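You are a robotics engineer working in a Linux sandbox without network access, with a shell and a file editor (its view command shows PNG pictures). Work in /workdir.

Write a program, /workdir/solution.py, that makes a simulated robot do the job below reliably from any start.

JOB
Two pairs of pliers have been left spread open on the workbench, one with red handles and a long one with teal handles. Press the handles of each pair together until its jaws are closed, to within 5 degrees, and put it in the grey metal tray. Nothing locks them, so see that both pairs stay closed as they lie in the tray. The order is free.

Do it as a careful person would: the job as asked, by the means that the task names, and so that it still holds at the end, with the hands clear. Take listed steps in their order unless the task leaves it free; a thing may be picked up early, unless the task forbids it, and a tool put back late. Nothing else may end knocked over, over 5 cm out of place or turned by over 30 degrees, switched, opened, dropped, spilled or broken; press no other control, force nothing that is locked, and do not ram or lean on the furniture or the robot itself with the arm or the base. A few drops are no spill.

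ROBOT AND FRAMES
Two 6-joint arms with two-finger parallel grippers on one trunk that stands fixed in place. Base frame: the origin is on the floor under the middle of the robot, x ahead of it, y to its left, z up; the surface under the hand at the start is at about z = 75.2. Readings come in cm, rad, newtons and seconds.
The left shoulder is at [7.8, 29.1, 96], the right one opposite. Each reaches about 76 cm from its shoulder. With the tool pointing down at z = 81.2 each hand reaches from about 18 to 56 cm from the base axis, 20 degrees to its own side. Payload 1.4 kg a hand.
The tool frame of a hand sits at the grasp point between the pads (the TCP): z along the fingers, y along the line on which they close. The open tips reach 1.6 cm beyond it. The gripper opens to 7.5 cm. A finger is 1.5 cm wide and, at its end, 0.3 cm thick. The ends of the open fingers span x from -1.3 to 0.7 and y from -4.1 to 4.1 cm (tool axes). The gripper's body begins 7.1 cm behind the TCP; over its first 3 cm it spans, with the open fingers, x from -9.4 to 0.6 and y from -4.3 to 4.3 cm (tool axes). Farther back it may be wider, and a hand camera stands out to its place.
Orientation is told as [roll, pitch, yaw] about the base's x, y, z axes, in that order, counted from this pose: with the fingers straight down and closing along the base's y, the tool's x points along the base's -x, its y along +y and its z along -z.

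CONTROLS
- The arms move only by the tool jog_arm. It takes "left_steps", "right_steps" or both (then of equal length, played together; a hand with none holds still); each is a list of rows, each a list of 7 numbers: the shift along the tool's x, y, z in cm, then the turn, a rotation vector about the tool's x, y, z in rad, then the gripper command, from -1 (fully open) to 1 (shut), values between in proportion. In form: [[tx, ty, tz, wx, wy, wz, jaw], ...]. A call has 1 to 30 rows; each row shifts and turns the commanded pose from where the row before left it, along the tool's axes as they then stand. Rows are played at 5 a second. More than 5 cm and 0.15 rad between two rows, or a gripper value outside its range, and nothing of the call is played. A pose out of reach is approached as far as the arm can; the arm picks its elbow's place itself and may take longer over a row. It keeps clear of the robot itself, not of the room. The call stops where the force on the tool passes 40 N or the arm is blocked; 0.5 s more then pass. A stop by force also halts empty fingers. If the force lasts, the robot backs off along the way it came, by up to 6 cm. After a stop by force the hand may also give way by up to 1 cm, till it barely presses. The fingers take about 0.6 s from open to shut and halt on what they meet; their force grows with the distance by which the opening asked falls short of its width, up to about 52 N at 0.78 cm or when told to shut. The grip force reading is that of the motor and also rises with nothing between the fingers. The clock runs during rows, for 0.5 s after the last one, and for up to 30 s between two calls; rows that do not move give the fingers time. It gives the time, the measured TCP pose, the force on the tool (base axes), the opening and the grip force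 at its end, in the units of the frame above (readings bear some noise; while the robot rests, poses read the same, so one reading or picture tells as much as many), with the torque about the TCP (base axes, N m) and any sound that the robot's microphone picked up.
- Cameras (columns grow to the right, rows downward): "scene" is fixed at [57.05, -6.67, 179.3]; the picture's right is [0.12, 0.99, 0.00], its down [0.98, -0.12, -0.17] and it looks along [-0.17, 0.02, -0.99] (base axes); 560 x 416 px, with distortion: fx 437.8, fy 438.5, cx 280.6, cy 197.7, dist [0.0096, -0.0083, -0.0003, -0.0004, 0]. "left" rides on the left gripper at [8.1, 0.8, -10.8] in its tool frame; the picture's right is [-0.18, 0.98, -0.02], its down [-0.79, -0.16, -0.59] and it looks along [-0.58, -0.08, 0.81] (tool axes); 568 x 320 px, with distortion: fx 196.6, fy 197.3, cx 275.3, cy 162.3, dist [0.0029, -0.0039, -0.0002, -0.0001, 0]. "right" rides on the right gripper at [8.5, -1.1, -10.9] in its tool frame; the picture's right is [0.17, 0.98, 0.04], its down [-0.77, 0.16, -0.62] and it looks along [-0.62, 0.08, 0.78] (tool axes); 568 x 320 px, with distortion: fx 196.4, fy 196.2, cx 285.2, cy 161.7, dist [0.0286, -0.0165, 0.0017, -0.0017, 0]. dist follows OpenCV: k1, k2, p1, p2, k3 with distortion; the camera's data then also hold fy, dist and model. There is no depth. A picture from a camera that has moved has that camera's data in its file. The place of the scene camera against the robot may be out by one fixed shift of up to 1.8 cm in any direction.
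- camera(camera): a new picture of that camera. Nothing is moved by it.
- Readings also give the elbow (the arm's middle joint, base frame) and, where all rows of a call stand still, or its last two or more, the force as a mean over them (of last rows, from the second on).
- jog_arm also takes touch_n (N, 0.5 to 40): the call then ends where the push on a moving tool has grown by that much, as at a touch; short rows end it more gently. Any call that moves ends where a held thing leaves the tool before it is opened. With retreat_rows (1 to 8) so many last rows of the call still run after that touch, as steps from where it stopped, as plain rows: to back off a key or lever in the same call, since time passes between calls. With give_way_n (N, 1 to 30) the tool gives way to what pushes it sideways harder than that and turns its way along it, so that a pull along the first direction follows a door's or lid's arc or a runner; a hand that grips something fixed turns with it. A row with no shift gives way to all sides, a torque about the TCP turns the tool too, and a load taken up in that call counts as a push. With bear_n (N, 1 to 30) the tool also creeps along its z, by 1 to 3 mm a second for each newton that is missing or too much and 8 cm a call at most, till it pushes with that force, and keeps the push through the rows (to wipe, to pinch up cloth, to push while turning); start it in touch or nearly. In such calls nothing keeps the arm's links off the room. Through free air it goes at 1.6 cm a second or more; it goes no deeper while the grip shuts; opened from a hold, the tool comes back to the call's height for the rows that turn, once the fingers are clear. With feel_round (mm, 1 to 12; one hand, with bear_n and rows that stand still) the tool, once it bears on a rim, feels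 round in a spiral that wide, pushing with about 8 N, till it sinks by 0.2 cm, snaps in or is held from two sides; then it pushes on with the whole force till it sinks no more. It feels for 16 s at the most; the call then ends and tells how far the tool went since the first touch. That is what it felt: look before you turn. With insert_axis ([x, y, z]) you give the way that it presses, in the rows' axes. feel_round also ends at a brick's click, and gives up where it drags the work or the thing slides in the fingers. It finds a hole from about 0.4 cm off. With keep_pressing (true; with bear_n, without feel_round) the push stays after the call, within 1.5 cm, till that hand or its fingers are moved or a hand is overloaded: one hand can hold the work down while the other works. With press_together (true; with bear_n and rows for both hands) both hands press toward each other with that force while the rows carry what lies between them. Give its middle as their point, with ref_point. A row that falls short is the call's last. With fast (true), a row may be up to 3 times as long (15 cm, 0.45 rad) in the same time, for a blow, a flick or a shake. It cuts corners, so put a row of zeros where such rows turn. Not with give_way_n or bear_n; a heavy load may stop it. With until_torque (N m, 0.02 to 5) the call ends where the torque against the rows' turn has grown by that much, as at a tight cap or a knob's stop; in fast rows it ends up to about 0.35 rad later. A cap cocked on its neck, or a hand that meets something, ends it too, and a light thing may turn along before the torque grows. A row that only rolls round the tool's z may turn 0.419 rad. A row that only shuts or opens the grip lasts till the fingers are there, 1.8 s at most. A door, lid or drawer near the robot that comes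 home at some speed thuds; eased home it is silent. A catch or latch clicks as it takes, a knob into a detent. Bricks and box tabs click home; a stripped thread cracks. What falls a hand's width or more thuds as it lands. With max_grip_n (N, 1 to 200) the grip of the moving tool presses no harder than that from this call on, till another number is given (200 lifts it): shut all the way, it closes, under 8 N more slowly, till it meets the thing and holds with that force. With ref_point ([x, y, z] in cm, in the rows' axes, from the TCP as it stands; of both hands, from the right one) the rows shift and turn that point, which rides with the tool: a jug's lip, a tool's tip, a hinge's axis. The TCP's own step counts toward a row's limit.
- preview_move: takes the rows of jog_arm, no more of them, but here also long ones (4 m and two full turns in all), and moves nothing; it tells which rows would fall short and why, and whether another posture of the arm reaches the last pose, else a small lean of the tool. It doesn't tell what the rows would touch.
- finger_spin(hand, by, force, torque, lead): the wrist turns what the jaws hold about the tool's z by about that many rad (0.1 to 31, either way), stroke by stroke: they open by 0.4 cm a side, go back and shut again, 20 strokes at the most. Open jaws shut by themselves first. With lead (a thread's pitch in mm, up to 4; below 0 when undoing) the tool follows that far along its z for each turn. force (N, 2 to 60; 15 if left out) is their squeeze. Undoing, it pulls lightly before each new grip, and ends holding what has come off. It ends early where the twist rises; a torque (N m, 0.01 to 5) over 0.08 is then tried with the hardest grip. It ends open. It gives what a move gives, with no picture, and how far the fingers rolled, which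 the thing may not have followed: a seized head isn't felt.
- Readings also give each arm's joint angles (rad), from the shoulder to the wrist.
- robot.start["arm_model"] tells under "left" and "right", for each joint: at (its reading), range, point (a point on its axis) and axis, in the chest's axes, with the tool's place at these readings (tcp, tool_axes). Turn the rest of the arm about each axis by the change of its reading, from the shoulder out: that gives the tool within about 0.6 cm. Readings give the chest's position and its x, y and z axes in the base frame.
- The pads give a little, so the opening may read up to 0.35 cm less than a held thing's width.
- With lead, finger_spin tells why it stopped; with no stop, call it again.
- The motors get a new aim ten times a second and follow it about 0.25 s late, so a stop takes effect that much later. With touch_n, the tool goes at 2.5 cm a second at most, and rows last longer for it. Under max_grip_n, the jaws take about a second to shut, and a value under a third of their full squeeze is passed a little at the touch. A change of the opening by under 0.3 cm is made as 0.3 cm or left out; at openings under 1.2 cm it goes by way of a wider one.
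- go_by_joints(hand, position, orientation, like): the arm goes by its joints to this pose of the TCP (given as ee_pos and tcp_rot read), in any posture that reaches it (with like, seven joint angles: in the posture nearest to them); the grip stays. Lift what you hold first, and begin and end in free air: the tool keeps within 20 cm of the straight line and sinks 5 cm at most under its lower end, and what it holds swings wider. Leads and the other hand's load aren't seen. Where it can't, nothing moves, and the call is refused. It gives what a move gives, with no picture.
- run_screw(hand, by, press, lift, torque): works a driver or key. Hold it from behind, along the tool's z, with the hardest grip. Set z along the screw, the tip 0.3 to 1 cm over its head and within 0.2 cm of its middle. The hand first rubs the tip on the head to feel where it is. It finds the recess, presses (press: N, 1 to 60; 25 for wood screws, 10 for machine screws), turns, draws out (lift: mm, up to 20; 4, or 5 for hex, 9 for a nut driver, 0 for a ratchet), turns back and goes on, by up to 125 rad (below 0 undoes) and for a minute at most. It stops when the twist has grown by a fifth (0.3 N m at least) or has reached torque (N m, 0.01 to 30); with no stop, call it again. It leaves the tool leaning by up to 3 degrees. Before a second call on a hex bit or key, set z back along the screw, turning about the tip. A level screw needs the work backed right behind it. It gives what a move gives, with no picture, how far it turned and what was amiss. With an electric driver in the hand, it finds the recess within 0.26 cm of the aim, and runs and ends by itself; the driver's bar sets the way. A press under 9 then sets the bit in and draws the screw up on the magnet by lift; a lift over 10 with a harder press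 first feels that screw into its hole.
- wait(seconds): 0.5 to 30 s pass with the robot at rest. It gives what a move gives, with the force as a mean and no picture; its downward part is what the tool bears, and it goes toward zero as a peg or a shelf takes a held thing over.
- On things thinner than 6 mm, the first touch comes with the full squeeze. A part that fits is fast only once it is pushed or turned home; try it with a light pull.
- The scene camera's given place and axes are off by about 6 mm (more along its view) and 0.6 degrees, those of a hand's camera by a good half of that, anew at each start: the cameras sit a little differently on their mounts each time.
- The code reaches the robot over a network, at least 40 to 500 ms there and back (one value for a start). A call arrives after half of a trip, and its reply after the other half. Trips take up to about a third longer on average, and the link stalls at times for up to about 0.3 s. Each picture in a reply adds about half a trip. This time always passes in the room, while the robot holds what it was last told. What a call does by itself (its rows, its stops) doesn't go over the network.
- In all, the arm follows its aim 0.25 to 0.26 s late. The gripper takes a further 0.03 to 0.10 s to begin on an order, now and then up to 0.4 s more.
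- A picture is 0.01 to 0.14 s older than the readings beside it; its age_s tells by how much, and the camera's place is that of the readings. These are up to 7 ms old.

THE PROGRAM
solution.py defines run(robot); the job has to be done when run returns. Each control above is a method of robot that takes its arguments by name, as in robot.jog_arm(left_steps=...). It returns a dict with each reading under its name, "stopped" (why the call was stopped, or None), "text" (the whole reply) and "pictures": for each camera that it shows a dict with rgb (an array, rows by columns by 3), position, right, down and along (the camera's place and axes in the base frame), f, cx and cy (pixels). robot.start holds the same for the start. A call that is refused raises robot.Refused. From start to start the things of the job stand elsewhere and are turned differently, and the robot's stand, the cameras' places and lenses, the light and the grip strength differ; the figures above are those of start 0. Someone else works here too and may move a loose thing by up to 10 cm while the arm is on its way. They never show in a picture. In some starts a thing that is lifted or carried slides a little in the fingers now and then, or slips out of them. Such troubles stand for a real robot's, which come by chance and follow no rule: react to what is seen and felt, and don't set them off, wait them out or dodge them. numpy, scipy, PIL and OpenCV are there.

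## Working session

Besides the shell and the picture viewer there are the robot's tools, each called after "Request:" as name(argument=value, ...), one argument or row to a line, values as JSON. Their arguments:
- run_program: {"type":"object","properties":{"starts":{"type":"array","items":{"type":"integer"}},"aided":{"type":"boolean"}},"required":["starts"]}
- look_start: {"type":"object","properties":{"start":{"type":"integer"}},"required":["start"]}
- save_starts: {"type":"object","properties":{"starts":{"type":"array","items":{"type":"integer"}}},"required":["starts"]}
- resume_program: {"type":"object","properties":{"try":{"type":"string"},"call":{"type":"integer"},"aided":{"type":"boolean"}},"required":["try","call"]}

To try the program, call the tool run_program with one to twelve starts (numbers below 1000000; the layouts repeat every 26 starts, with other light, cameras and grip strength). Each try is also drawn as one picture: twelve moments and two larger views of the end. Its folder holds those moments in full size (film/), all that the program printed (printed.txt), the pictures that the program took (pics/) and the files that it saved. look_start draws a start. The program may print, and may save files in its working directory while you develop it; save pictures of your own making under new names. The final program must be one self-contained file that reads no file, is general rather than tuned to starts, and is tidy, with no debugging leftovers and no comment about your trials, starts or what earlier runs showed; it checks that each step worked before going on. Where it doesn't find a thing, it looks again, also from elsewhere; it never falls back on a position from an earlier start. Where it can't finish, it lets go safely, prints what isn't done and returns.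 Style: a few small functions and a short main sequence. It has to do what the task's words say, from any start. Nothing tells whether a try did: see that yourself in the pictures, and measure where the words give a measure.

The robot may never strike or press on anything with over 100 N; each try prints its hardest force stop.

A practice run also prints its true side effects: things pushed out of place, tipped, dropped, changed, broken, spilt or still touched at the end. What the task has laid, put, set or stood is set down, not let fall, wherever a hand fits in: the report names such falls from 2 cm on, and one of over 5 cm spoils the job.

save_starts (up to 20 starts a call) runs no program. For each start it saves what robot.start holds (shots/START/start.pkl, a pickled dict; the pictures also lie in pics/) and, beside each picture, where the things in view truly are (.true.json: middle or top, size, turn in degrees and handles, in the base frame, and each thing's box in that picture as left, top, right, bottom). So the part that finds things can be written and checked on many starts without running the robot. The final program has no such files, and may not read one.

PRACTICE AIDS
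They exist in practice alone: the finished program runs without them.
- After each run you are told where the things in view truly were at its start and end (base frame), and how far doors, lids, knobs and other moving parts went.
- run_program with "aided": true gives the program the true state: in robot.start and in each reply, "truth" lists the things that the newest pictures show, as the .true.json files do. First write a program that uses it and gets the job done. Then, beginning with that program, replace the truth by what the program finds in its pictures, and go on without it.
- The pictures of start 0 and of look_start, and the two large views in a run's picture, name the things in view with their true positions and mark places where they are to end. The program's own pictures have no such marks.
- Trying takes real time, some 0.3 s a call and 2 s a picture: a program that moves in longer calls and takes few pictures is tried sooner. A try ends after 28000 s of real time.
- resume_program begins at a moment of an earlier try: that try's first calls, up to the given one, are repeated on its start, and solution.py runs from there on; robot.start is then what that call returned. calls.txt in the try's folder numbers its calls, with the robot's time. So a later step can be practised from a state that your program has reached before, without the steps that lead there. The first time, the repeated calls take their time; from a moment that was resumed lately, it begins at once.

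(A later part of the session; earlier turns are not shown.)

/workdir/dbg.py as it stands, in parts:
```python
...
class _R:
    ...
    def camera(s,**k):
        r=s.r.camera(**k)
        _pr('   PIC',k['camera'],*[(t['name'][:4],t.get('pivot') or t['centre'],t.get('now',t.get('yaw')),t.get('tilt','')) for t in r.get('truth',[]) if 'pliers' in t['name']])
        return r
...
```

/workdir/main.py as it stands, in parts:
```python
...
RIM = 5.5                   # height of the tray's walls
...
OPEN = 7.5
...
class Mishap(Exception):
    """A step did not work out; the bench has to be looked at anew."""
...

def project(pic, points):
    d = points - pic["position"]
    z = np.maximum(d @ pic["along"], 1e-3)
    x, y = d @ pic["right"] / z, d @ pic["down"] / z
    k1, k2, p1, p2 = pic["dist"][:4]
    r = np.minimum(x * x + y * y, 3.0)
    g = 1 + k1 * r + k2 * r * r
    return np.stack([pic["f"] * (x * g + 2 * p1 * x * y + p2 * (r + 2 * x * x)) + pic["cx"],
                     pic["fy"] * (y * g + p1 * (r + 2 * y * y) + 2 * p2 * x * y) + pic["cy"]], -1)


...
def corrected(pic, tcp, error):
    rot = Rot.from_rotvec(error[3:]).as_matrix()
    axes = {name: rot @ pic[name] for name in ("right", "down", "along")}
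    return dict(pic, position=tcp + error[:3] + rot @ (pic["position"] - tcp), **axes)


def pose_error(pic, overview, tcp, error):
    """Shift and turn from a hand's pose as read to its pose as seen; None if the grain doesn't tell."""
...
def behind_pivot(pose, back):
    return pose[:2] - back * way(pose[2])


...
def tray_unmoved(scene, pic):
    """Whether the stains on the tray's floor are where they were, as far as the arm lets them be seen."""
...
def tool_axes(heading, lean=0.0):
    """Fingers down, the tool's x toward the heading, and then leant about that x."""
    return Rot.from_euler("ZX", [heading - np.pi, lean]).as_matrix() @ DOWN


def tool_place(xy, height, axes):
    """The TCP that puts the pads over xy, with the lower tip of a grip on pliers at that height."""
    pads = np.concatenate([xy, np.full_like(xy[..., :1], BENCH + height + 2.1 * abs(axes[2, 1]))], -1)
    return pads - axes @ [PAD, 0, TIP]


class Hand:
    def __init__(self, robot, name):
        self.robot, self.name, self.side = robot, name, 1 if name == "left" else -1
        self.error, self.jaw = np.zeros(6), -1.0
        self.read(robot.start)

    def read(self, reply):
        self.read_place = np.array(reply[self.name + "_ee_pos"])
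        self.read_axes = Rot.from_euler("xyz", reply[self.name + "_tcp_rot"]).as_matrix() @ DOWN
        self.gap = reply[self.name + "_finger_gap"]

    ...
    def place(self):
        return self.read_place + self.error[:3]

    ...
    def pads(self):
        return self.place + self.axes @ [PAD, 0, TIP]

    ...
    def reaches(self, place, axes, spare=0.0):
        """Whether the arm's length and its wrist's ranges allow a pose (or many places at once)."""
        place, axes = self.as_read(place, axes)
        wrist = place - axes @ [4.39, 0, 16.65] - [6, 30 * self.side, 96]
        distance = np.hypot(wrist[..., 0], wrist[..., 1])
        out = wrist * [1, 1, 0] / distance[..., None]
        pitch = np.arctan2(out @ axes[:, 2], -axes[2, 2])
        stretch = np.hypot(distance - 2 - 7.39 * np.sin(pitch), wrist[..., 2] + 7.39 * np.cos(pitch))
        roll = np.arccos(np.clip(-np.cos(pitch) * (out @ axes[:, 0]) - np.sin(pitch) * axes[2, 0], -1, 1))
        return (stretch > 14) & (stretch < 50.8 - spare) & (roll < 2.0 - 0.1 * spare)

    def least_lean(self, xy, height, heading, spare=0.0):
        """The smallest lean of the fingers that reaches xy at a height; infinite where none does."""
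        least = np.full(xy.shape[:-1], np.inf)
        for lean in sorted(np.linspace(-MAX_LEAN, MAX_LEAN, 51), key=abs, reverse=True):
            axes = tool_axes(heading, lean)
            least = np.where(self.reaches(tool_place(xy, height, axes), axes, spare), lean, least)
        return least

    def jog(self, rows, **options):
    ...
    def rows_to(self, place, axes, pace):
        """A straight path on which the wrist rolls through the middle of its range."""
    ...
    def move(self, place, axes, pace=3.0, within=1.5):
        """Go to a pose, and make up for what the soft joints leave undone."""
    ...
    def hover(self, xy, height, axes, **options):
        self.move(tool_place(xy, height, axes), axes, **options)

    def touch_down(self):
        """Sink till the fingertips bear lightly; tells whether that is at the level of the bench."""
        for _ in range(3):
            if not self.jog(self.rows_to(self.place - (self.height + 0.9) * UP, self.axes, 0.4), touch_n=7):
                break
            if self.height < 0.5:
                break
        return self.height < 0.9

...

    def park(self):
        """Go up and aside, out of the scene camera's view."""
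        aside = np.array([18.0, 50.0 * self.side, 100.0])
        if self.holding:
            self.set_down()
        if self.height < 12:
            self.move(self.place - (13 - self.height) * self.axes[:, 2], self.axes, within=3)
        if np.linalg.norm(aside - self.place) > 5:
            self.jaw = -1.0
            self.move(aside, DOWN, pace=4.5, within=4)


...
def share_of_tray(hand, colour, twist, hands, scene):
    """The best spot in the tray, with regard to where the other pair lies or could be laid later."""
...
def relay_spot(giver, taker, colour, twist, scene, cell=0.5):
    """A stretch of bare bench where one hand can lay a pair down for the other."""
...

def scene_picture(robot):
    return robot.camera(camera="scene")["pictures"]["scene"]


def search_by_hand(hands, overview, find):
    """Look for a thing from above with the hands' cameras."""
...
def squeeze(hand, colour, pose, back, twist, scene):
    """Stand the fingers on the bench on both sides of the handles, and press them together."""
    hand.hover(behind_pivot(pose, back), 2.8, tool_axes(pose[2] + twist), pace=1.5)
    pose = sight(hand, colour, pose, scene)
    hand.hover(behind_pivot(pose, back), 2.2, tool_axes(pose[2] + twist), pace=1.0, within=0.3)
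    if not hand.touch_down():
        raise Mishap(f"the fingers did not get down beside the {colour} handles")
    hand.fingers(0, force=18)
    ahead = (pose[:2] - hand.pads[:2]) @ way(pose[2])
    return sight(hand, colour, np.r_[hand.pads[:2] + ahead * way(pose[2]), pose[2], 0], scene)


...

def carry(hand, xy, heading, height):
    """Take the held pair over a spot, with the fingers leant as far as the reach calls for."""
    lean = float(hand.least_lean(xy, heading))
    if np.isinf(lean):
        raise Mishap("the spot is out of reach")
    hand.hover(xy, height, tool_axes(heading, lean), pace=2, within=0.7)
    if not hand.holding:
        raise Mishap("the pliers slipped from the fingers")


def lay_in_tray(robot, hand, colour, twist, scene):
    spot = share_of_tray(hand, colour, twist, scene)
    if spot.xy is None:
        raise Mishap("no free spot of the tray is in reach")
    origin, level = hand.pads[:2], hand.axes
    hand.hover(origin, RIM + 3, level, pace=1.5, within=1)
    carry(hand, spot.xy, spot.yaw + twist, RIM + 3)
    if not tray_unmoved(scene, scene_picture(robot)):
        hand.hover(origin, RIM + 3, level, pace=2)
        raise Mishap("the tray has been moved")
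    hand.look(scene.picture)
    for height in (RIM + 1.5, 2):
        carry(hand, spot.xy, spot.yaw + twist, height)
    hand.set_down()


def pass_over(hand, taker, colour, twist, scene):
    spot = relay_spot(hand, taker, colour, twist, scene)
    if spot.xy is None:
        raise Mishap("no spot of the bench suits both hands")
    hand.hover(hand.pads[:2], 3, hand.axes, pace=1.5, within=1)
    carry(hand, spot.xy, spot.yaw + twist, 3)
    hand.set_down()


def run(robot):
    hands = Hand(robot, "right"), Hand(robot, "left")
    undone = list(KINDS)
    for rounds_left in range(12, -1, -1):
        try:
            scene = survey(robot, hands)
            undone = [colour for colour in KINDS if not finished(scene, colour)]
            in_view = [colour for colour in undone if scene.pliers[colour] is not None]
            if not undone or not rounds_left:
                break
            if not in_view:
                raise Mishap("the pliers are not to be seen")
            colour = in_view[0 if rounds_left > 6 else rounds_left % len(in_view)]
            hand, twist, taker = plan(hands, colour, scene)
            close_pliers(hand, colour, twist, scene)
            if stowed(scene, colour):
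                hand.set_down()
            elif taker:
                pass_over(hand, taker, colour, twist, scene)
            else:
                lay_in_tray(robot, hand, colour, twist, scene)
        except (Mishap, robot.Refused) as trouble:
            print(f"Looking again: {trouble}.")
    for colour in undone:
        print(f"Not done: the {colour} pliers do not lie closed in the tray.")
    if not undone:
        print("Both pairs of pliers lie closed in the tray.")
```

View /workdir/a.png

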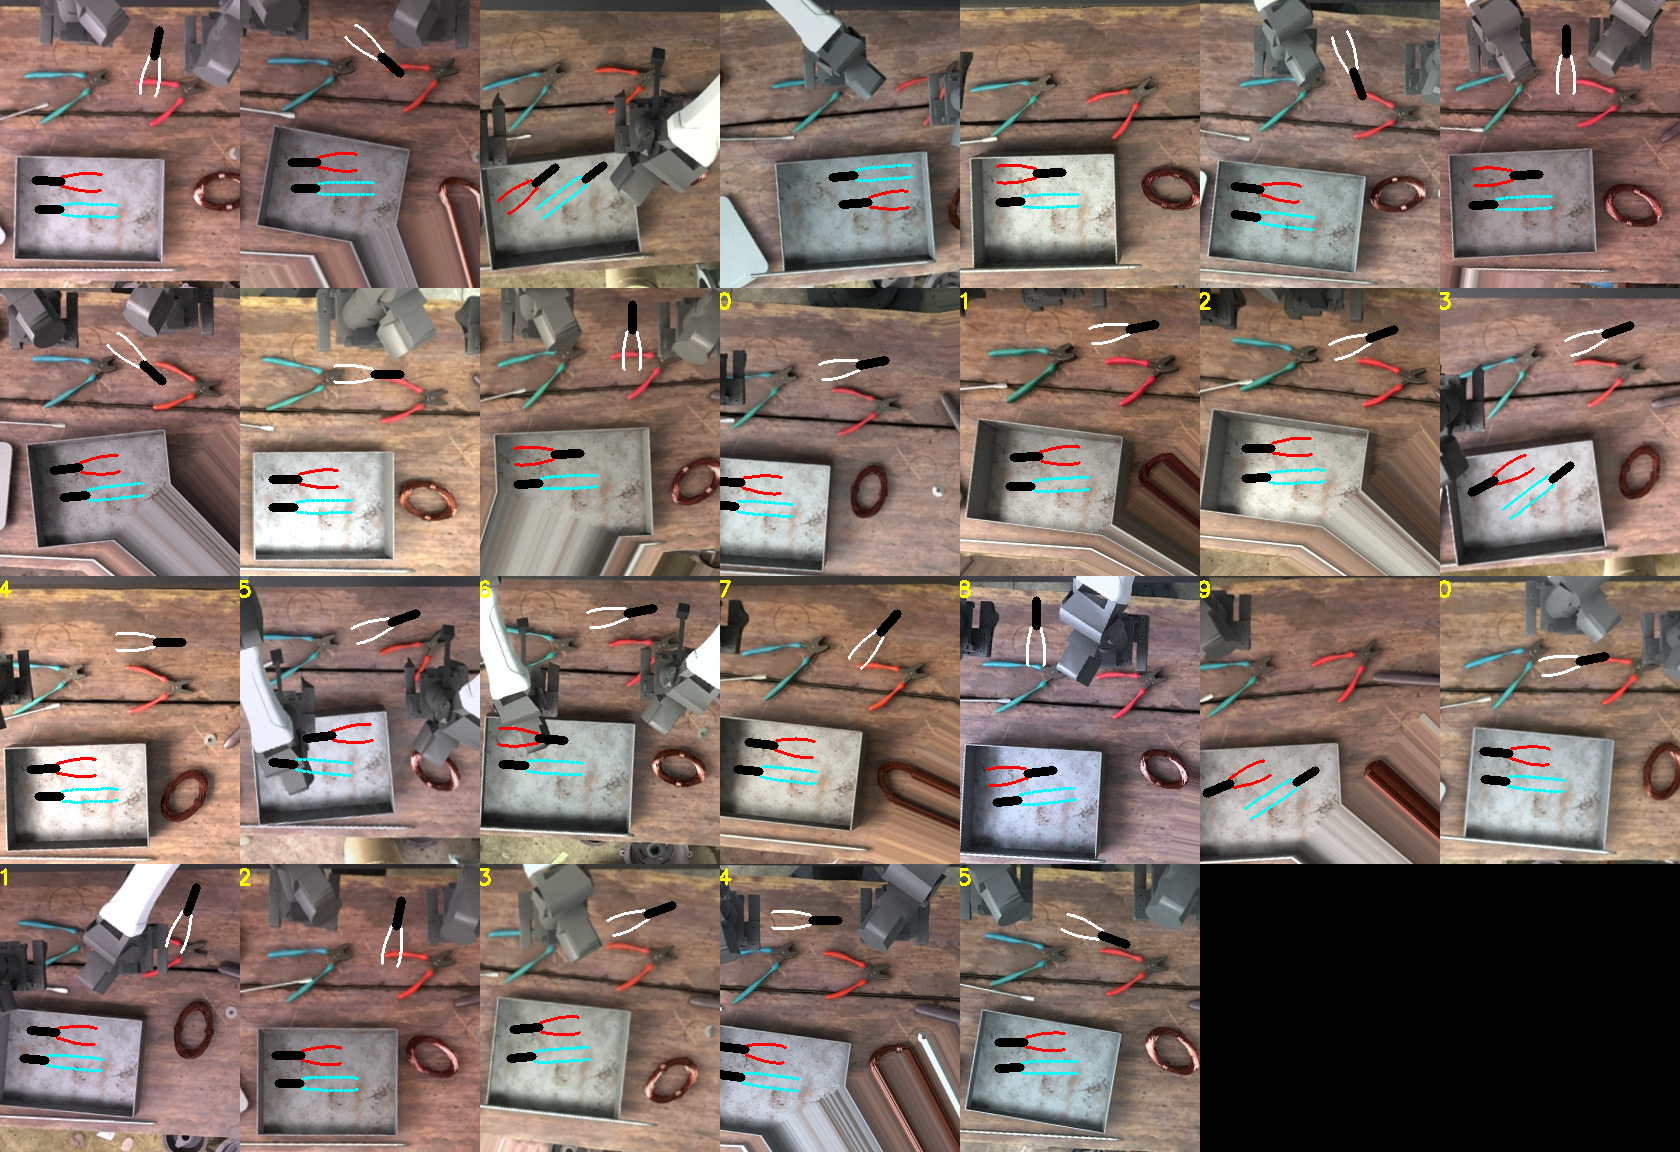

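```bash
cd /workdir && grep -h -o "stopped in row.*" runs/007_start0/dbg.txt | sort | uniq | head -4; python3 - <<'E'
s=open('main.py').read()
s=s.replace('''        self.error, self.jaw = np.zeros(6), -1.0
        self.read(robot.start)
''','''        self.error, self.jaw = np.zeros(6), -1.0
        self.read(robot.start)
        self.register(robot.start["pictures"][name], robot.start["pictures"]["scene"])
''')
a=s.index('    def touch_down(');b=s.index('    def park(')
s=s[:a]+'''    def touch_down(self, xy, axes, level):
        """Sink till the hand bears lightly on something; tells whether the fingertips got below that level."""
        for _ in range(4):
            stopped = self.jog(self.rows_to(tool_place(xy, -0.8, axes), axes, 0.4), touch_n=8)
            if not stopped or self.height < level - 0.5:
                break
        return self.height < level

    def fingers(self, gap, force=200):
        self.jaw = float(1 - 2 * min(gap, OPEN) / OPEN)
        self.jog(np.zeros((3, 6)), max_grip_n=force)

    def register(self, pic, overview):
        """Set the hand's place right by a picture from it; gives the picture with its camera's true place."""
        error = pose_error(pic, overview, self.read_place, self.error)
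        if error is not None:
            self.error = error
        return corrected(pic, self.read_place, self.error)

    def look(self, overview):
        return self.register(picture(self.robot, self.name), overview)

    def let_go(self):
        """Ease the fingers off what they hold, and draw them back along their own length."""
        width = self.gap
        for wider in (0.4, 1.3):
            self.fingers(width + wider)
        self.move(self.place - 4 * self.axes[:, 2], self.axes, pace=0.8, within=3)

'''+s[b:]
s=s.replace('''        if self.holding:
            self.set_down()
''','''        if self.holding:
            self.touch_down(self.pads[:2], self.axes, 1)
            self.let_go()
''')
s=s.replace('''def scene_picture(robot):
    return robot.camera(camera="scene")["pictures"]["scene"]


''','')
s=s.replace('''def project(pic''','''def picture(robot, camera):
    return robot.camera(camera=camera)["pictures"][camera]


def project(pic''')
s=s.replace('scene_picture(robot)','picture(robot, "scene")')
s=s.replace("if not hand.touch_down():","if not hand.touch_down(behind_pivot(pose, back), tool_axes(pose[2] + twist), 0.9):")
a=s.index('def carry(');b=s.index('def run(')
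s=s[:a]+'''def carry(hand, xy, heading, height):
    """Take the held pair over a spot, with the fingers leant as far as the reach calls for; gives the tool's axes."""
    lean = float(hand.least_lean(xy, height, heading, spare=0.2))
    if np.isinf(lean):
        raise Mishap("the spot is out of reach")
    hand.hover(xy, height, tool_axes(heading, lean), pace=2, within=0.7)
    if not hand.holding:
        raise Mishap("the pliers slipped from the fingers")
    return tool_axes(heading, lean)


def set_down(hand, xy, heading):
    axes = carry(hand, xy, heading, 2.5)
    if not hand.touch_down(xy, axes, 1.2):
        raise Mishap("something is in the way below the pliers")
    hand.let_go()


def lay_in_tray(hand, hands, colour, twist, scene):
    spot = share_of_tray(hand, colour, twist, hands, scene)
    if spot.xy is None:
        raise Mishap("no free spot of the tray is in reach")
    origin, level = hand.pads[:2], hand.axes
    hand.hover(origin, RIM + 3, level, pace=1.5, within=1)
    carry(hand, spot.xy, spot.yaw + twist, RIM + 3)
    if not tray_unmoved(scene, picture(hand.robot, "scene")):
        hand.hover(origin, RIM + 3, level, pace=2)
        raise Mishap("the tray has been moved")
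    hand.look(scene.picture)
    carry(hand, spot.xy, spot.yaw + twist, RIM + 1.5)
    set_down(hand, spot.xy, spot.yaw + twist)


def pass_over(hand, taker, colour, twist, scene):
    spot = relay_spot(hand, taker, colour, twist, scene)
    if spot.xy is None:
        raise Mishap("no spot of the bench suits both hands")
    hand.hover(hand.pads[:2], 3, hand.axes, pace=1.5, within=1)
    set_down(hand, spot.xy, spot.yaw + twist)


'''+s[b:]
s=s.replace("                hand.set_down()","                hand.let_go()").replace("lay_in_tray(robot, hand, colour","lay_in_tray(hand, hands, colour")
s=s.replace("(roll < 2.0 - 0.1 * spare)","(roll < 2.08 - 0.2 * min(spare, 1))")
open('main.py','w').write(s)
E
cat main.py dbg.py > solution.py
```

```text
stopped in row 11 (left hand): the force on the tool changed by as much as was asked; the commanded pose now lies on the row's line, as far along as the tool got 
stopped in row 2 (right hand): the force on the tool changed by as much as was asked; the commanded pose now lies on the row's line, as far along as the tool got 
stopped in row 3 (right hand): the force on the tool changed by as much as was asked; the commanded pose now lies on the row's line, as far along as the tool got 
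stopped in row 7 (right hand): the held thing left the tool; the commanded pose is now the measured one 
```

Request:
run_program(
  starts=[19,8,3,10,18,2],
  aided=true,
)

```text
start 19: the program ran to its end; ended at 125 s after 72 calls; force stops 0; side effects: none; picture: runs/008_start19/film.png
truly, at the start (base frame, cm): combination pliers handle middle [38.1, 10.3, 75.8], turned to 32.0 degrees (shut 0.0, open 32.0); combination pliers middle [34.7, 7.7, 75.8], turned 110.0 degrees; copper scrap tray top [69.7, -12.1, 75.3], turned 93.0 degrees; long pliers handle middle [41.7, -18.0, 75.8], turned to 32.0 degrees (shut 0.0, open 32.0); long pliers middle [37.4, -20.5, 75.8], turned 96.0 degrees; steel hammer middle [40.4, 28.0, 76.5], turned 85.0 degrees; bent washer middle [49.8, 27.6, 75.3], turned 96.0 degrees; bent washer's raised half middle [49.9, 26.2, 75.3], turned to 0.0 degrees (shut 0.0, open 30.0); bearing housing middle [50.3, 65.1, 78.7], turned 146.0 degrees; tied copper hank middle [35.9, -50.3, 76.2], turned 53.0 degrees
truly, at the end (base frame, cm): combination pliers handle middle [64.4, -20.6, 76.1], turned to 0.1 degrees (shut 0.0, open 32.0); combination pliers middle [65.8, -19.5, 76.1], turned -56.0 degrees; copper scrap tray top [69.7, -12.1, 75.3], turned 93.0 degrees; long pliers handle middle [66.8, -7.3, 76.1], turned to 0.0 degrees (shut 0.0, open 32.0); long pliers middle [66.2, -8.5, 76.1], turned 125.0 degrees; tied copper hank middle [35.9, -50.3, 76.2], turned 53.0 degrees; steel hammer middle [40.4, 28.0, 76.5], turned 85.0 degrees; bearing housing middle [50.3, 65.1, 78.7], turned 146.0 degrees; long screwdriver middle [49.4, -40.6, 76.1], turned 122.0 degrees
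truly, parts that move: combination pliers handle turns from 0 (shut) to 32 (open) degrees: 32 at the start, -0 to 32 on the way, 0.1 at the end; long pliers handle turns from 0 (shut) to 32 (open) degrees: 32 at the start, -0 to 32 on the way, 0 at the end; bent washer's raised half turns from 0 (shut) to 30 (open) degrees: 0 at the start, 0 to 0 on the way, 0 at the end; scrap scale tare button slides from 0 (shut) to 2 (open) mm: -0 at the start, -0 to -0 on the way, -0 at the end
Both pairs of pliers lie closed in the tray.

start 8: the program ran to its end; ended at 153 s after 86 calls; force stops 0; side effects: combination pliers was let fall 5 cm into its place; picture: runs/008_start8/film.png
truly, at the start (base frame, cm): combination pliers handle middle [45.0, 12.0, 76.1], turned to 32.0 degrees (shut 0.0, open 32.0); combination pliers middle [40.8, 11.8, 76.1], turned 75.0 degrees; copper scrap tray top [69.0, -11.4, 75.6], turned 91.0 degrees; long pliers handle middle [41.0, -14.3, 76.1], turned to 32.0 degrees (shut 0.0, open 32.0); long pliers middle [36.2, -15.6, 76.1], turned 79.0 degrees; tied copper hank middle [24.3, -41.1, 76.6], turned 69.0 degrees; bent washer's raised half middle [55.3, 32.3, 75.6], turned to 0.0 degrees (shut 0.0, open 30.0); bent washer middle [55.5, 33.7, 75.6], turned 82.0 degrees; steel hammer middle [45.4, 36.3, 76.9], turned 48.0 degrees; tied copper hank middle [68.0, 15.3, 76.6], turned 73.0 degrees; long screwdriver middle [48.4, -38.0, 76.3], turned 83.0 degrees
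truly, at the end (base frame, cm): combination pliers handle middle [63.7, -10.5, 76.4], turned to 0.0 degrees (shut 0.0, open 32.0); combination pliers middle [61.9, -10.3, 76.4], turned -93.0 degrees; copper scrap tray top [69.0, -11.4, 75.6], turned 91.0 degrees; long pliers handle middle [67.2, -14.3, 76.4], turned to 0.0 degrees (shut 0.0, open 32.0); long pliers middle [68.5, -13.7, 76.4], turned -96.0 degrees; tied copper hank middle [24.3, -41.1, 76.6], turned 69.0 degrees; long screwdriver middle [48.4, -38.0, 76.3], turned 83.0 degrees; steel hammer middle [45.4, 36.3, 76.9], turned 48.0 degrees; bearing housing middle [52.3, 68.0, 78.8], turned 109.0 degrees
truly, parts that move: combination pliers handle turns from 0 (shut) to 32 (open) degrees: 32 at the start, -0 to 32 on the way, 0 at the end; long pliers handle turns from 0 (shut) to 32 (open) degrees: 32 at the start, -0 to 32 on the way, 0 at the end; bent washer's raised half turns from 0 (shut) to 30 (open) degrees: 0 at the start, 0 to 0 on the way, 0 at the end; scrap scale tare button slides from 0 (shut) to 2 (open) mm: -0 at the start, -0 to -0 on the way, -0 at the end
Looking again: the right hand was stopped in row 25 (right hand): the held thing left the tool; the commanded pose is now the measured one.
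Both pairs of pliers lie closed in the tray.

start 3: the program ran to its end; ended at 115 s after 70 calls; force stops 0; side effects: none; picture: runs/008_start3/film.png
truly, at the start (base frame, cm): combination pliers handle middle [36.2, 25.2, 75.8], turned to 32.0 degrees (shut 0.0, open 32.0); combination pliers middle [33.1, 22.4, 75.8], turned 114.0 degrees; copper scrap tray top [64.9, 3.3, 75.4], turned 95.0 degrees; long pliers handle middle [38.4, -3.5, 75.8], turned to 32.0 degrees (shut 0.0, open 32.0); long pliers middle [34.3, -6.2, 75.8], turned 99.0 degrees; bent washer's raised half middle [46.8, 34.9, 75.3], turned to 0.0 degrees (shut 0.0, open 30.0); bent washer middle [46.8, 36.2, 75.3], turned 91.0 degrees; steel hammer middle [36.3, 42.5, 76.6], turned 103.0 degrees; tied copper hank middle [32.4, -36.2, 76.3], turned 84.0 degrees; tied copper hank middle [63.8, 32.6, 76.3], turned 144.0 degrees; copper scrap tray middle [64.9, 3.3, 78.1], turned 95.0 degrees; long screwdriver middle [47.7, -26.9, 76.1], turned 91.0 degrees
truly, at the end (base frame, cm): combination pliers handle middle [61.1, 10.1, 76.1], turned to 0.0 degrees (shut 0.0, open 32.0); combination pliers middle [62.9, 10.5, 76.1], turned -82.0 degrees; copper scrap tray top [64.9, 3.3, 75.4], turned 95.0 degrees; long pliers handle middle [55.9, 6.9, 76.1], turned to -0.0 degrees (shut 0.0, open 32.0); long pliers middle [57.0, 7.6, 76.1], turned -84.0 degrees; steel hammer middle [36.3, 42.5, 76.6], turned 103.0 degrees; tied copper hank middle [32.4, -36.2, 76.3], turned 84.0 degrees; long screwdriver middle [47.7, -26.9, 76.1], turned 91.0 degrees; bent washer middle [46.8, 36.2, 75.3], turned 91.0 degrees; bent washer's raised half middle [46.8, 34.9, 75.3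], turned to 0.0 degrees (shut 0.0, open 30.0)
truly, parts that move: combination pliers handle turns from 0 (shut) to 32 (open) degrees: 32 at the start, -0 to 32 on the way, 0 at the end; long pliers handle turns from 0 (shut) to 32 (open) degrees: 32 at the start, -0 to 32 on the way, -0 at the end; bent washer's raised half turns from 0 (shut) to 30 (open) degrees: 0 at the start, 0 to 0 on the way, 0 at the end
Both pairs of pliers lie closed in the tray.

start 10: the program ran to its end; ended at 211 s after 106 calls; force stops 0; side effects: screwdriver long was pushed out of place; picture: runs/008_start10/film.png
truly, at the start (base frame, cm): combination pliers handle middle [47.9, 6.4, 75.2], turned to 32.0 degrees (shut 0.0, open 32.0); combination pliers middle [43.7, 5.7, 75.2], turned 81.0 degrees; copper scrap tray top [70.3, -19.9, 74.7], turned 85.0 degrees; long pliers handle middle [42.9, -19.2, 75.2], turned to 32.0 degrees (shut 0.0, open 32.0); long pliers middle [38.7, -21.9, 75.2], turned 98.0 degrees; tied copper hank middle [34.0, -49.2, 75.5], turned 97.0 degrees; steel hammer middle [54.4, 31.5, 75.9], turned 29.0 degrees; long screwdriver middle [48.5, -43.8, 75.5], turned 90.0 degrees; bearing housing middle [60.2, 59.0, 78.3], turned 51.0 degrees; copper scrap tray middle [70.3, -19.9, 77.3], turned 85.0 degrees
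truly, at the end (base frame, cm): combination pliers handle middle [74.6, -18.1, 75.5], turned to 1.0 degrees (shut 0.0, open 32.0); combination pliers middle [72.8, -18.7, 75.5], turned 104.0 degrees; copper scrap tray top [70.3, -19.9, 74.7], turned 85.0 degrees; long pliers handle middle [68.0, -22.1, 75.5], turned to -0.0 degrees (shut 0.0, open 32.0); long pliers middle [68.8, -21.1, 75.5], turned -68.0 degrees; tied copper hank middle [34.0, -49.2, 75.5], turned 97.0 degrees; long screwdriver middle [51.9, -47.1, 75.5], turned 97.0 degrees
truly, parts that move: combination pliers handle turns from 0 (shut) to 32 (open) degrees: 32 at the start, -0 to 32 on the way, 1 at the end; long pliers handle turns from 0 (shut) to 32 (open) degrees: 32 at the start, -0 to 32 on the way, -0 at the end; scrap scale tare button slides from 0 (shut) to 2 (open) mm: -0 at the start, -0 to -0 on the way, -0 at the end; bent washer's raised half turns from 0 (shut) to 30 (open) degrees: 0 at the start, 0 to 0 on the way, 0 at the end
Looking again: the teal pliers are no longer where they were.
Looking again: the right hand was stopped in row 6 (right hand): the held thing left the tool; the commanded pose is now the measured one.
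Both pairs of pliers lie closed in the tray.

start 18: the program ran to its end; ended at 151 s after 86 calls; force stops 0; side effects: none; picture: runs/008_start18/film.png
truly, at the start (base frame, cm): combination pliers handle middle [42.5, 14.5, 75.0], turned to 32.0 degrees (shut 0.0, open 32.0); combination pliers middle [38.6, 12.7, 75.0], turned 96.0 degrees; copper scrap tray top [69.2, -11.0, 74.5], turned 87.0 degrees; long pliers handle middle [41.3, -12.1, 75.0], turned to 32.0 degrees (shut 0.0, open 32.0); long pliers middle [36.7, -14.0, 75.0], turned 88.0 degrees; tied copper hank middle [30.6, -38.5, 75.4], turned -112.0 degrees; long screwdriver middle [44.3, -33.1, 75.2], turned 90.0 degrees; tied copper hank middle [61.6, 20.9, 75.4], turned 61.0 degrees; bent washer's raised half middle [58.4, 31.3, 74.5], turned to 0.0 degrees (shut 0.0, open 30.0)
truly, at the end (base frame, cm): combination pliers handle middle [62.3, -15.6, 75.3], turned to -0.0 degrees (shut 0.0, open 32.0); combination pliers middle [60.5, -15.5, 75.3], turned 85.0 degrees; copper scrap tray top [69.1, -11.0, 74.5], turned 87.0 degrees; long pliers handle middle [68.6, -14.1, 75.3], turned to 0.3 degrees (shut 0.0, open 32.0); long pliers middle [69.9, -13.5, 75.3], turned -95.0 degrees; tied copper hank middle [30.6, -38.5, 75.4], turned -112.0 degrees; long screwdriver middle [42.8, -33.3, 75.2], turned 101.0 degrees
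truly, parts that move: combination pliers handle turns from 0 (shut) to 32 (open) degrees: 32 at the start, -0 to 32 on the way, -0 at the end; long pliers handle turns from 0 (shut) to 32 (open) degrees: 32 at the start, -0 to 32 on the way, 0.3 at the end; bent washer's raised half turns from 0 (shut) to 30 (open) degrees: 0 at the start, 0 to 0 on the way, 0 at the end; scrap scale tare button slides from 0 (shut) to 2 (open) mm: -0 at the start, -0 to -0 on the way, -0 at the end
Looking again: something is in the way below the pliers.
Both pairs of pliers lie closed in the tray.

start 2: the program ran to its end; ended at 171 s after 88 calls; force stops 0; side effects: none; picture: runs/008_start2/film.png
truly, at the start (base frame, cm): combination pliers handle middle [36.3, 9.2, 74.8], turned to 32.0 degrees (shut 0.0, open 32.0); combination pliers middle [32.3, 7.7, 74.8], turned 92.0 degrees; copper scrap tray top [64.3, -9.3, 74.3], turned 97.0 degrees; long pliers handle middle [38.0, -15.5, 74.8], turned to 32.0 degrees (shut 0.0, open 32.0); long pliers middle [34.3, -18.9, 74.8], turned 107.0 degrees; bent washer's raised half middle [47.1, 23.9, 74.3], turned to 0.0 degrees (shut 0.0, open 30.0); bent washer middle [47.2, 25.3, 74.3], turned 89.0 degrees; tied copper hank middle [55.8, 20.1, 75.1], turned 89.0 degrees; tied copper hank middle [24.2, -43.8, 75.1], turned 124.0 degrees; steel hammer middle [38.0, 29.0, 75.4], turned 98.0 degrees; long screwdriver middle [49.6, -33.8, 75.1], turned 94.0 degrees; copper scrap tray middle [64.3, -9.3, 76.8], turned 97.0 degrees
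truly, at the end (base frame, cm): combination pliers handle middle [44.9, -3.5, 77.9], turned to 0.0 degrees (shut 0.0, open 32.0); combination pliers middle [45.0, -1.7, 77.8], turned -7.0 degrees; copper scrap tray top [64.3, -9.3, 74.3], turned 97.0 degrees; long pliers handle middle [63.5, -14.5, 75.1], turned to -0.0 degrees (shut 0.0, open 32.0); long pliers middle [64.7, -13.9, 75.1], turned -94.0 degrees; tied copper hank middle [24.2, -43.8, 75.1], turned 124.0 degrees; steel hammer middle [38.0, 29.0, 75.4], turned 98.0 degrees; bearing housing middle [41.1, 67.8, 77.9], turned 134.0 degrees; long screwdriver middle [49.6, -33.8, 75.1], turned 94.0 degrees
truly, parts that move: combination pliers handle turns from 0 (shut) to 32 (open) degrees: 32 at the start, -0 to 32 on the way, 0 at the end; long pliers handle turns from 0 (shut) to 32 (open) degrees: 32 at the start, -0 to 32 on the way, -0 at the end; bent washer's raised half turns from 0 (shut) to 30 (open) degrees: 0 at the start, 0 to 0 on the way, 0 at the end; scrap scale tare button slides from 0 (shut) to 2 (open) mm: -0 at the start, -0 to -0 on the way, -0 at the end
Looking again: the right hand did not get to its place.
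Looking again: the fingers did not get down beside the red handles.
Looking again: neither hand reaches the red pliers.
Looking again: neither hand reaches the red pliers.
Looking again: neither hand reaches the red pliers.
Looking again: neither hand reaches the red pliers.
Looking again: neither hand reaches the red pliers.
Looking again: neither hand reaches the red pliers.
Looking again: neither hand reaches the red pliers.
Looking again: neither hand reaches the red pliers.
Looking again: neither hand reaches the red pliers.
Not done: the red pliers do not lie closed in the tray.
```

```bash
cd /workdir && cat > lg.sh <<'E'
#!/bin/bash
# usage: lg.sh run from to
awk -v a=$2 -v b=$3 '/^[0-9]/{t=$1} t>=a && t<=b' runs/$1/dbg.txt | sed -e "s/stopped in row \([0-9]*\) ([a-z]* hand): the force on the tool changed.*/TOUCH@\1/" -e "s/; the commanded pose.*//" -e "s/{'max_grip_n': [0-9]*}//" -e "s/{'touch_n': [0-9]*}/T/" -e "s/np.float64//" -e "s/[,']//g" -e "s/  */ /g" -e "s/ [0-9.]*s$//" | grep -v share_of | cut -c1-200
E
chmod +x lg.sh; ./lg.sh 008_start8 118 160; echo; ./lg.sh 008_start2 70 172 | head -75
```

```text
118.7 right 17 pads [31.61 10.52] h 7.61 eul [129.7 0. 0.5] gap 7.47 0.1 F [-5.6 -10.8 -1.4] 
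 PIC right (comb [30.6 13.3 76.0] 0.0 ) (comb [33.1 9.2 76.1] 130.0 0) (long [67.6 -20.7 76.3] 0.0 ) (long [68.0 -13.6 76.4] -91.0 0)
 pose_error [-1.1 0.64 -0.07 -0.11 0.29 1.7 ]
 fit red 0.96 [ 29.47 13.56 130.08 -0.48]
120.7 right 4 pads [31.9 10.9] h 3.41 eul [130.3 -0.7 -0.6] gap 7.47 0.1 F [0.2 1.2 2.7] 
 PIC right (comb [30.6 13.3 76.0] 0.0 ) (comb [33.1 9.2 76.1] 130.0 0) (long [67.6 -20.7 76.3] 0.0 ) (long [68.0 -13.6 76.4] -91.0 0)
 pose_error [-1.16 0.66 -0.06 -0.1 0.33 1.79]
 fit red 0.96 [ 29.48 13.57 130.06 -0.42]
122.2 right 2 pads [31.7 10.34] h 1.84 eul [130.5 0.7 0.2] gap 7.47 0.0 F [-1.8 -2.6 0.9] 
123.1 right 1 pads [31.97 10.44] h 1.75 eul [130.2 0.3 -0. ] gap 7.47 0.1 F [-0.4 -0.1 -0.9] 
123.9 right 1 pads [32.03 10.42] h 1.97 eul [130.1 0.1 0.4] gap 7.47 0.2 F [1.0 1.5 0.6] 
124.9 right 7 pads [31.96 10.4 ] h 1.97 eul [130.1 0.3 0.3] gap 7.47 0.1 F [-3.2 -3.8 0.1] T TOUCH@2
125.9 right 7 pads [32.19 10.57] h 2.05 eul [130. -0.2 0.3] gap 7.47 0.1 F [-0.8 -0.8 -0.4] T TOUCH@2
127.2 right 8 pads [32.22 10.61] h 2.07 eul [130. -0.3 0.2] gap 7.47 0.1 F [0.2 2.3 0.4] T TOUCH@2
129.1 right 8 pads [32.01 10.39] h 0.84 eul [130. -0.3 0.2] gap 7.47 0.0 F [-0.6 -0.5 0.4] T TOUCH@6
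132.7 right 3 pads [32.14 10.37] h 0.96 eul [130.1 -0.3 0.2] gap 3.95 15.9 F [1.6 3.7 1.1] 
 PIC right (comb [30.6 13.3 76.0] -0.0 ) (comb [33.1 9.2 76.1] 130.0 0) (long [67.6 -20.7 76.3] 0.0 ) (long [68.0 -13.6 76.4] -91.0 0)
 pose_error [-1.27 0.72 -0.12 -0.21 0.35 2.02]
 fit red 0.96 [ 29.49 13.52 130.12 -0.4 ]
134.4 right 3 pads [32.02 10.43] h 0.93 eul [130.3 -0.1 0.2] gap 3.91 50.0 F [2.2 5.9 1.5] 
136.5 right 6 pads [31.61 9.94] h 6.14 eul [130.4 2.3 1. ] gap 3.91 50.6 F [0.1 -1.7 -5.1] 
137.5 right 2 pads [31.96 10.5 ] h 8.38 eul [130.2 0.2 0.1] gap 3.91 50.4 F [4.1 6.0 -5.0] 
141.0 right 41 pads [38.33 5.08] h 8.90 eul [80.1 2.7 -1.7] gap 3.91 50.0 F [2.1 1.7 -3.6] [right hand out of reach approached as far as the arm can: row 1 (row 1: joint 4 at its end (1 is at the shou
143.2 right 33 pads [39.86 4.54] h 9.37 eul [59.4 3.6 -3.7] gap 3.91 50.1 F [-1.7 -1.8 -2.6] [right hand out of reach approached as far as the arm can: row 2 (row 2: joint 4 at its end (1 is at the sh
148.8 right 29 pads [ 56.04 -12.58] h 8.19 eul [-61.1 9.9 0.3] gap 0.0 36.8 F [4.9 1.3 -0.4] stopped in row 25 (right hand): the held thing left the tool
>>> Looking again: the right hand was stopped in row 25 (right hand): the held thing left the tool
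149.8 right 2 pads [ 54.99 -12.83] h 11.57 eul [-61.1 8.4 0.6] gap 0.0 36.9 F [9.0 2.5 -0.3] 
152.8 right 12 pads [ 18.48 -50.32] h 22.19 eul [ 0. 1.2 -1. ] gap 7.5 0.1 F [-0.1 1.7 -3.9] 
 PIC scene (comb [62.4 -15.0 76.4] 0.0 ) (comb [61.9 -10.3 76.4] -93.0 180) (long [67.4 -20.8 76.3] 0.0 ) (long [68.5 -13.7 76.4] -96.0 0)
 find_tray (array([ 67.71 -11.4 ]) (0.5) array([12.8 16.6]))
 find_pliers (teal array([ 66.19 -20.78 263.28 0.07]) 0.81)
 find_pliers (red array([ 61.2 -14.78 267.01 -0.55]) 0.94)
>>> Both pairs of pliers lie closed in the tray.

77.0 right 16 pads [33.37 8.05] h 8.66 eul [107.1 -0.1 -0.7] gap 7.45 0.0 F [-6.7 -9.3 -0.7] 
 PIC right (comb [32.9 12.4 74.7] 32.0 ) (comb [32.3 7.7 74.8] 92.0 0) (long [64.0 -21.0 75.0] -0.0 ) (long [64.7 -13.9 75.1] -94.0 0)
 pose_error [ 1.22 -3.06 0.1 -4.98 0.37 2.71]
 fit red 0.95 [ 32.91 10.96 107.62 31.1 ]
79.1 right 5 pads [34.11 7.82] h 3.20 eul [108.1 -0.3 0.5] gap 7.45 0.1 F [-3.0 -6.1 1.7] 
 PIC right (comb [32.9 12.4 74.7] 32.0 ) (comb [32.3 7.7 74.8] 92.0 0) (long [64.0 -21.0 75.0] -0.0 ) (long [64.7 -13.9 75.1] -94.0 0)
 pose_error [ 1.42 -3.12 0.34 -4.75 -0.05 2.8 ]
 fit red 0.92 [ 32.89 10.96 107.68 31.17]
80.6 right 2 pads [33.89 7.97] h 2.24 eul [107.8 0.1 -0.2] gap 7.45 0.0 F [-5.2 -8.5 0.9] 
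82.5 right 8 pads [33.84 7.88] h 0.15 eul [107.8 0.1 -0. ] gap 7.45 0.1 F [1.5 1.6 0.1] T TOUCH@7
86.3 right 3 pads [33.68 7.79] h 0.39 eul [107.7 0.6 0.2] gap 3.95 14.5 F [-3.6 -6.4 0.9] 
 PIC right (comb [32.3 12.9 74.7] -0.0 ) (comb [33.4 8.2 74.8] 112.0 0) (long [64.0 -21.0 75.0] -0.0 ) (long [64.7 -13.9 75.1] -94.0 0)
 pose_error [ 1.44 -3.1 0.38 -4.66 -0.15 2.8 ]
 fit red 0.95 [ 32.32 11.48 111.14 -0.64]
87.9 right 3 pads [33.7 7.85] h 0.44 eul [107.7 0.6 0.2] gap 3.89 50.7 F [-1.4 -3.7 -0.4] 
89.9 right 6 pads [33.47 7.26] h 6.30 eul [107.5 2. 1.5] gap 3.9 51.5 F [1.3 0.2 -7.3] 
90.9 right 2 pads [33.69 7.73] h 8.39 eul [107.8 0.7 0.3] gap 3.89 50.7 F [1.1 0.6 -5.4] 
94.6 right 36 pads [42.12 4.47] h 9.89 eul [48.3 -1.3 -5.2] gap 3.9 50.8 F [0.2 -1.0 -4.8] [right hand out of reach approached as far as the arm can: row 1 (row 1: joint 4 at its end (1 is at the shou
96.0 right 26 pads [43.54 2.38] h 9.00 eul [33.1 -2.1 -4. ] gap 3.9 50.7 F [0.6 1.1 -4.5] [right hand out of reach approached as far as the arm can: row 4 (row 4: joint 4 at its end (1 is at the shoul
97.5 right 23 pads [46.04 -0.2 ] h 9.19 eul [12.8 -2.2 -4.8] gap 3.9 51.4 F [-4.5 -2.6 -4.6] [right hand out of reach approached as far as the arm can: row 5 (row 5: joint 4 at its end (1 is at the sh
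99.3 right 19 pads [48.89 -3.87] h 8.41 eul [-15.1 -2.3 -4.4] gap 3.9 50.7 F [2.2 2.2 -4.4] [right hand out of reach approached as far as the arm can: row 6 (row 6: joint 4 at its end (1 is at the sho
>>> Looking again: the right hand did not get to its place.
100.3 right 24 pads [48.68 -3.95] h 7.21 eul [-15. -3.1 -3.9] gap 3.9 51.0 F [-1.5 -1.5 -3.5] T TOUCH@2
101.3 right 21 pads [48.5 -4. ] h 7.03 eul [-15.1 -3.1 -3.6] gap 1.5 0.1 F [-8.5 -4.5 -1.1] T TOUCH@2
102.1 right 20 pads [48.33 -4.12] h 6.78 eul [-15. -3.5 -3.5] gap 0.0 41.6 F [4.6 3.9 -0.9] T TOUCH@1
103.2 right 19 pads [48.34 -4.02] h 6.26 eul [-15. -3.5 -3.5] gap 0.0 41.3 F [5.0 4.0 -0.1] T TOUCH@3
104.6 right 3 pads [48.45 -4.03] h 6.11 eul [-15.1 -3.3 -3.6] gap 0.4 0.1 F [4.6 3.3 -0.7] 
105.9 right 3 pads [48.38 -4.09] h 6.01 eul [-15.1 -3.6 -3.5] gap 1.3 0.0 F [1.7 1.2 -0.5] 
107.7 right 6 pads [50.39 -2.61] h 10.74 eul [-14.6 1.7 -8. ] gap 1.3 0.0 F [1.3 0.2 -1.3] 
108.5 right 1 pads [50.39 -2.61] h 10.72 eul [-14.6 1.7 -8. ] gap 1.3 0.1 F [1.1 0.2 -2.2] [right hand out of reach approached as far as the arm can: row 1 (row 1: joint 4 at its end (1 is at the shou
111.5 right 14 pads [ 21.94 -43.13] h 24.73 eul [-2.6 -2.6 3.6] gap 7.49 0.0 F [1.5 1.3 -1.7] [right hand out of reach approached as far as the arm can: row 12 (row 12: joint 4 at its end (1 is at the
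112.4 right 2 pads [ 18.21 -49.96] h 23.76 eul [-0.2 -1.2 -0.3] gap 7.49 0.1 F [1.3 -1.2 2.2] 
 PIC scene (comb [49.2 -3.0 79.6] 0.0 ) (comb [45.0 -1.7 77.8] -7.0 23) (long [64.0 -21.0 75.0] -0.0 ) (long [64.7 -13.9 75.1] -94.0 0)
 find_tray (array([ 64.6 -10.45]) (7.0) array([11.05 17.9 ]))
 find_pliers (teal array([ 63.55 -22.45 265.94 -0.5 ]) 0.84)
 find_pliers (red array([50.02 -4.21 -5.78 -0.89]) 0.87)
120.5 right 15 pads [47.09 -3.51] h 8.92 eul [-5.6 1.5 -0.8] gap 7.49 0.1 F [6.5 3.8 1.4] 
 PIC right (comb [49.2 -3.0 79.6] 0.0 ) (comb [45.0 -1.7 77.8] -7.0 23) (long [64.0 -21.0 75.0] -0.0 ) (long [64.7 -13.9 75.1] -94.0 0)
 pose_error [-0.81 -2.69 0.09 -4.06 2.96 3. ]
 fit red 0.72 [50.4 -4.34 -6.19 0.46]
122.6 right 5 pads [46.06 -3.89] h 3.15 eul [-6.3 0.1 0.7] gap 7.49 0.0 F [-0.7 0.6 1.6] 
 PIC right (comb [49.2 -3.0 79.6] 0.0 ) (comb [45.0 -1.7 77.8] -7.0 23) (long [64.0 -21.0 75.0] -0.0 ) (long [64.7 -13.9 75.1] -94.0 0)
 pose_error [-0.93 -2.54 0.32 -3.97 3.13 2.98]
 fit red 0.63 [50.53 -4.32 -6.18 1.27]
124.1 right 2 pads [46.27 -3.87] h 1.73 eul [-6.2 -0.2 0.3] gap 7.49 0.1 F [-3.9 -0.5 1.0] 
124.8 right 1 pads [46.72 -3.83] h 2.19 eul [-6.2 -0.1 -0.2] gap 7.49 0.0 F [-7.5 -3.1 0.6] 
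126.0 right 8 pads [46.68 -3.7 ] h 2.19 eul [-6.1 0.2 -0.1] gap 7.49 0.0 F [0.2 -0.1 -0.1] T TOUCH@3
127.1 right 8 pads [46.61 -3.72] h 2.25 eul [-6.2 0.1 0.1] gap 7.49 0.0 F [-2.1 -1.6 0.2] T TOUCH@3
128.0 right 8 pads [46.52 -3.68] h 2.12 eul [-6. 0.2 0.2] gap 7.49 0.0 F [2.1 1.8 0.1] T TOUCH@2
129.2 right 8 pads [46.59 -3.71] h 2.09 eul [-6.2 0.2 0.1] gap 7.49 0.2 F [-0.8 -1.1 -1.1] T TOUCH@3
>>> Looking again: the fingers did not get down beside the red handles.
130.4 right 4 pads [47.39 -3.39] h 9.97 eul [-5.9 1.4 -1.7] gap 7.49 0.0 F [-1.7 -1.5 0.3] ["right hand out of reach approached as far as the arm can: row 3 (row 3: the arm cant take that pose from th
131.2 right 2 pads [48.01 -2.97] h 10.44 eul [-6. 2.6 -3.2] gap 7.49 0.1 F [-0.1 0.1 -1.2] [right hand out of reach approached as far as the arm can: row 1 (row 1: joint 4 at its end (1 is at the shou
134.5 right 13 pads [ 17.35 -50.46] h 25.99 eul [-0.2 -2.5 3. ] gap 7.49 0.1 F [-0.8 0.3 0.5] 
 PIC scene (comb [49.2 -3.0 79.6] 0.0 ) (comb [45.0 -1.7 77.8] -7.0 23) (long [64.0 -21.0 75.0] -0.0 ) (long [64.7 -13.9 75.1] -94.0 0)
 find_tray (array([ 64.6 -10.45]) (7.0) array([11.05 17.9 ]))
 find_pliers (teal array([ 63.55 -22.32 265.94 -0.47]) 0.83)
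 find_pliers (red array([ 50.03 -4.2 354.3 -0.87]) 0.86)
>>> Looking again: neither hand reaches the red pliers.
 PIC scene (comb [49.2 -3.0 79.6] 0.0 ) (comb [45.0 -1.7 77.8] -7.0 23) (long [64.0 -21.0 75.0] -0.0 ) (long [64.7 -13.9 75.1] -94.0 0)
 find_tray (array([ 64.6 -10.45]) (7.0) array([11.05 17.9 ]))
 find_pliers (teal array([ 63.56 -22.44 265.95 -0.45]) 0.83)
 find_pliers (red array([50.02 -4.21 -5.75 -0.84]) 0.86)
>>> Looking again: neither hand reaches the red pliers.
 PIC scene (comb [49.2 -3.0 79.6] 0.0 ) (comb [45.0 -1.7 77.8] -7.0 23) (long [64.0 -21.0 75.0] -0.0 ) (long [64.7 -13.9 75.1] -94.0 0)
 find_tray (array([ 64.6 -10.45]) (7.0) array([11.05 17.9 ]))
 find_pliers (teal array([ 63.53 -22.33 265.8 -0.43]) 0.84)
 find_pliers (red array([50.02 -4.21 -5.78 -0.86]) 0.86)
>>> Looking again: neither hand reaches the red pliers.
 PIC scene (comb [49.2 -3.0 79.6] 0.0 ) (comb [45.0 -1.7 77.8] -7.0 23) (long [64.0 -21.0 75.0] -0.0 ) (long [64.7 -13.9 75.1] -94.0 0)
 find_tray (array([ 64.6 -10.45]) (7.0) array([11.05 17.9 ]))
 find_pliers (teal array([ 63.55 -22.42 265.92 -0.45]) 0.84)
 find_pliers (red array([50.02 -4.21 -5.76 -0.84]) 0.87)
>>> Looking again: neither hand reaches the red pliers.
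 PIC scene (comb [49.2 -3.0 79.6] 0.0 ) (comb [45.0 -1.7 77.8] -7.0 23) (long [64.0 -21.0 75.0] -0.0 ) (long [64.7 -13.9 75.1] -94.0 0)
```

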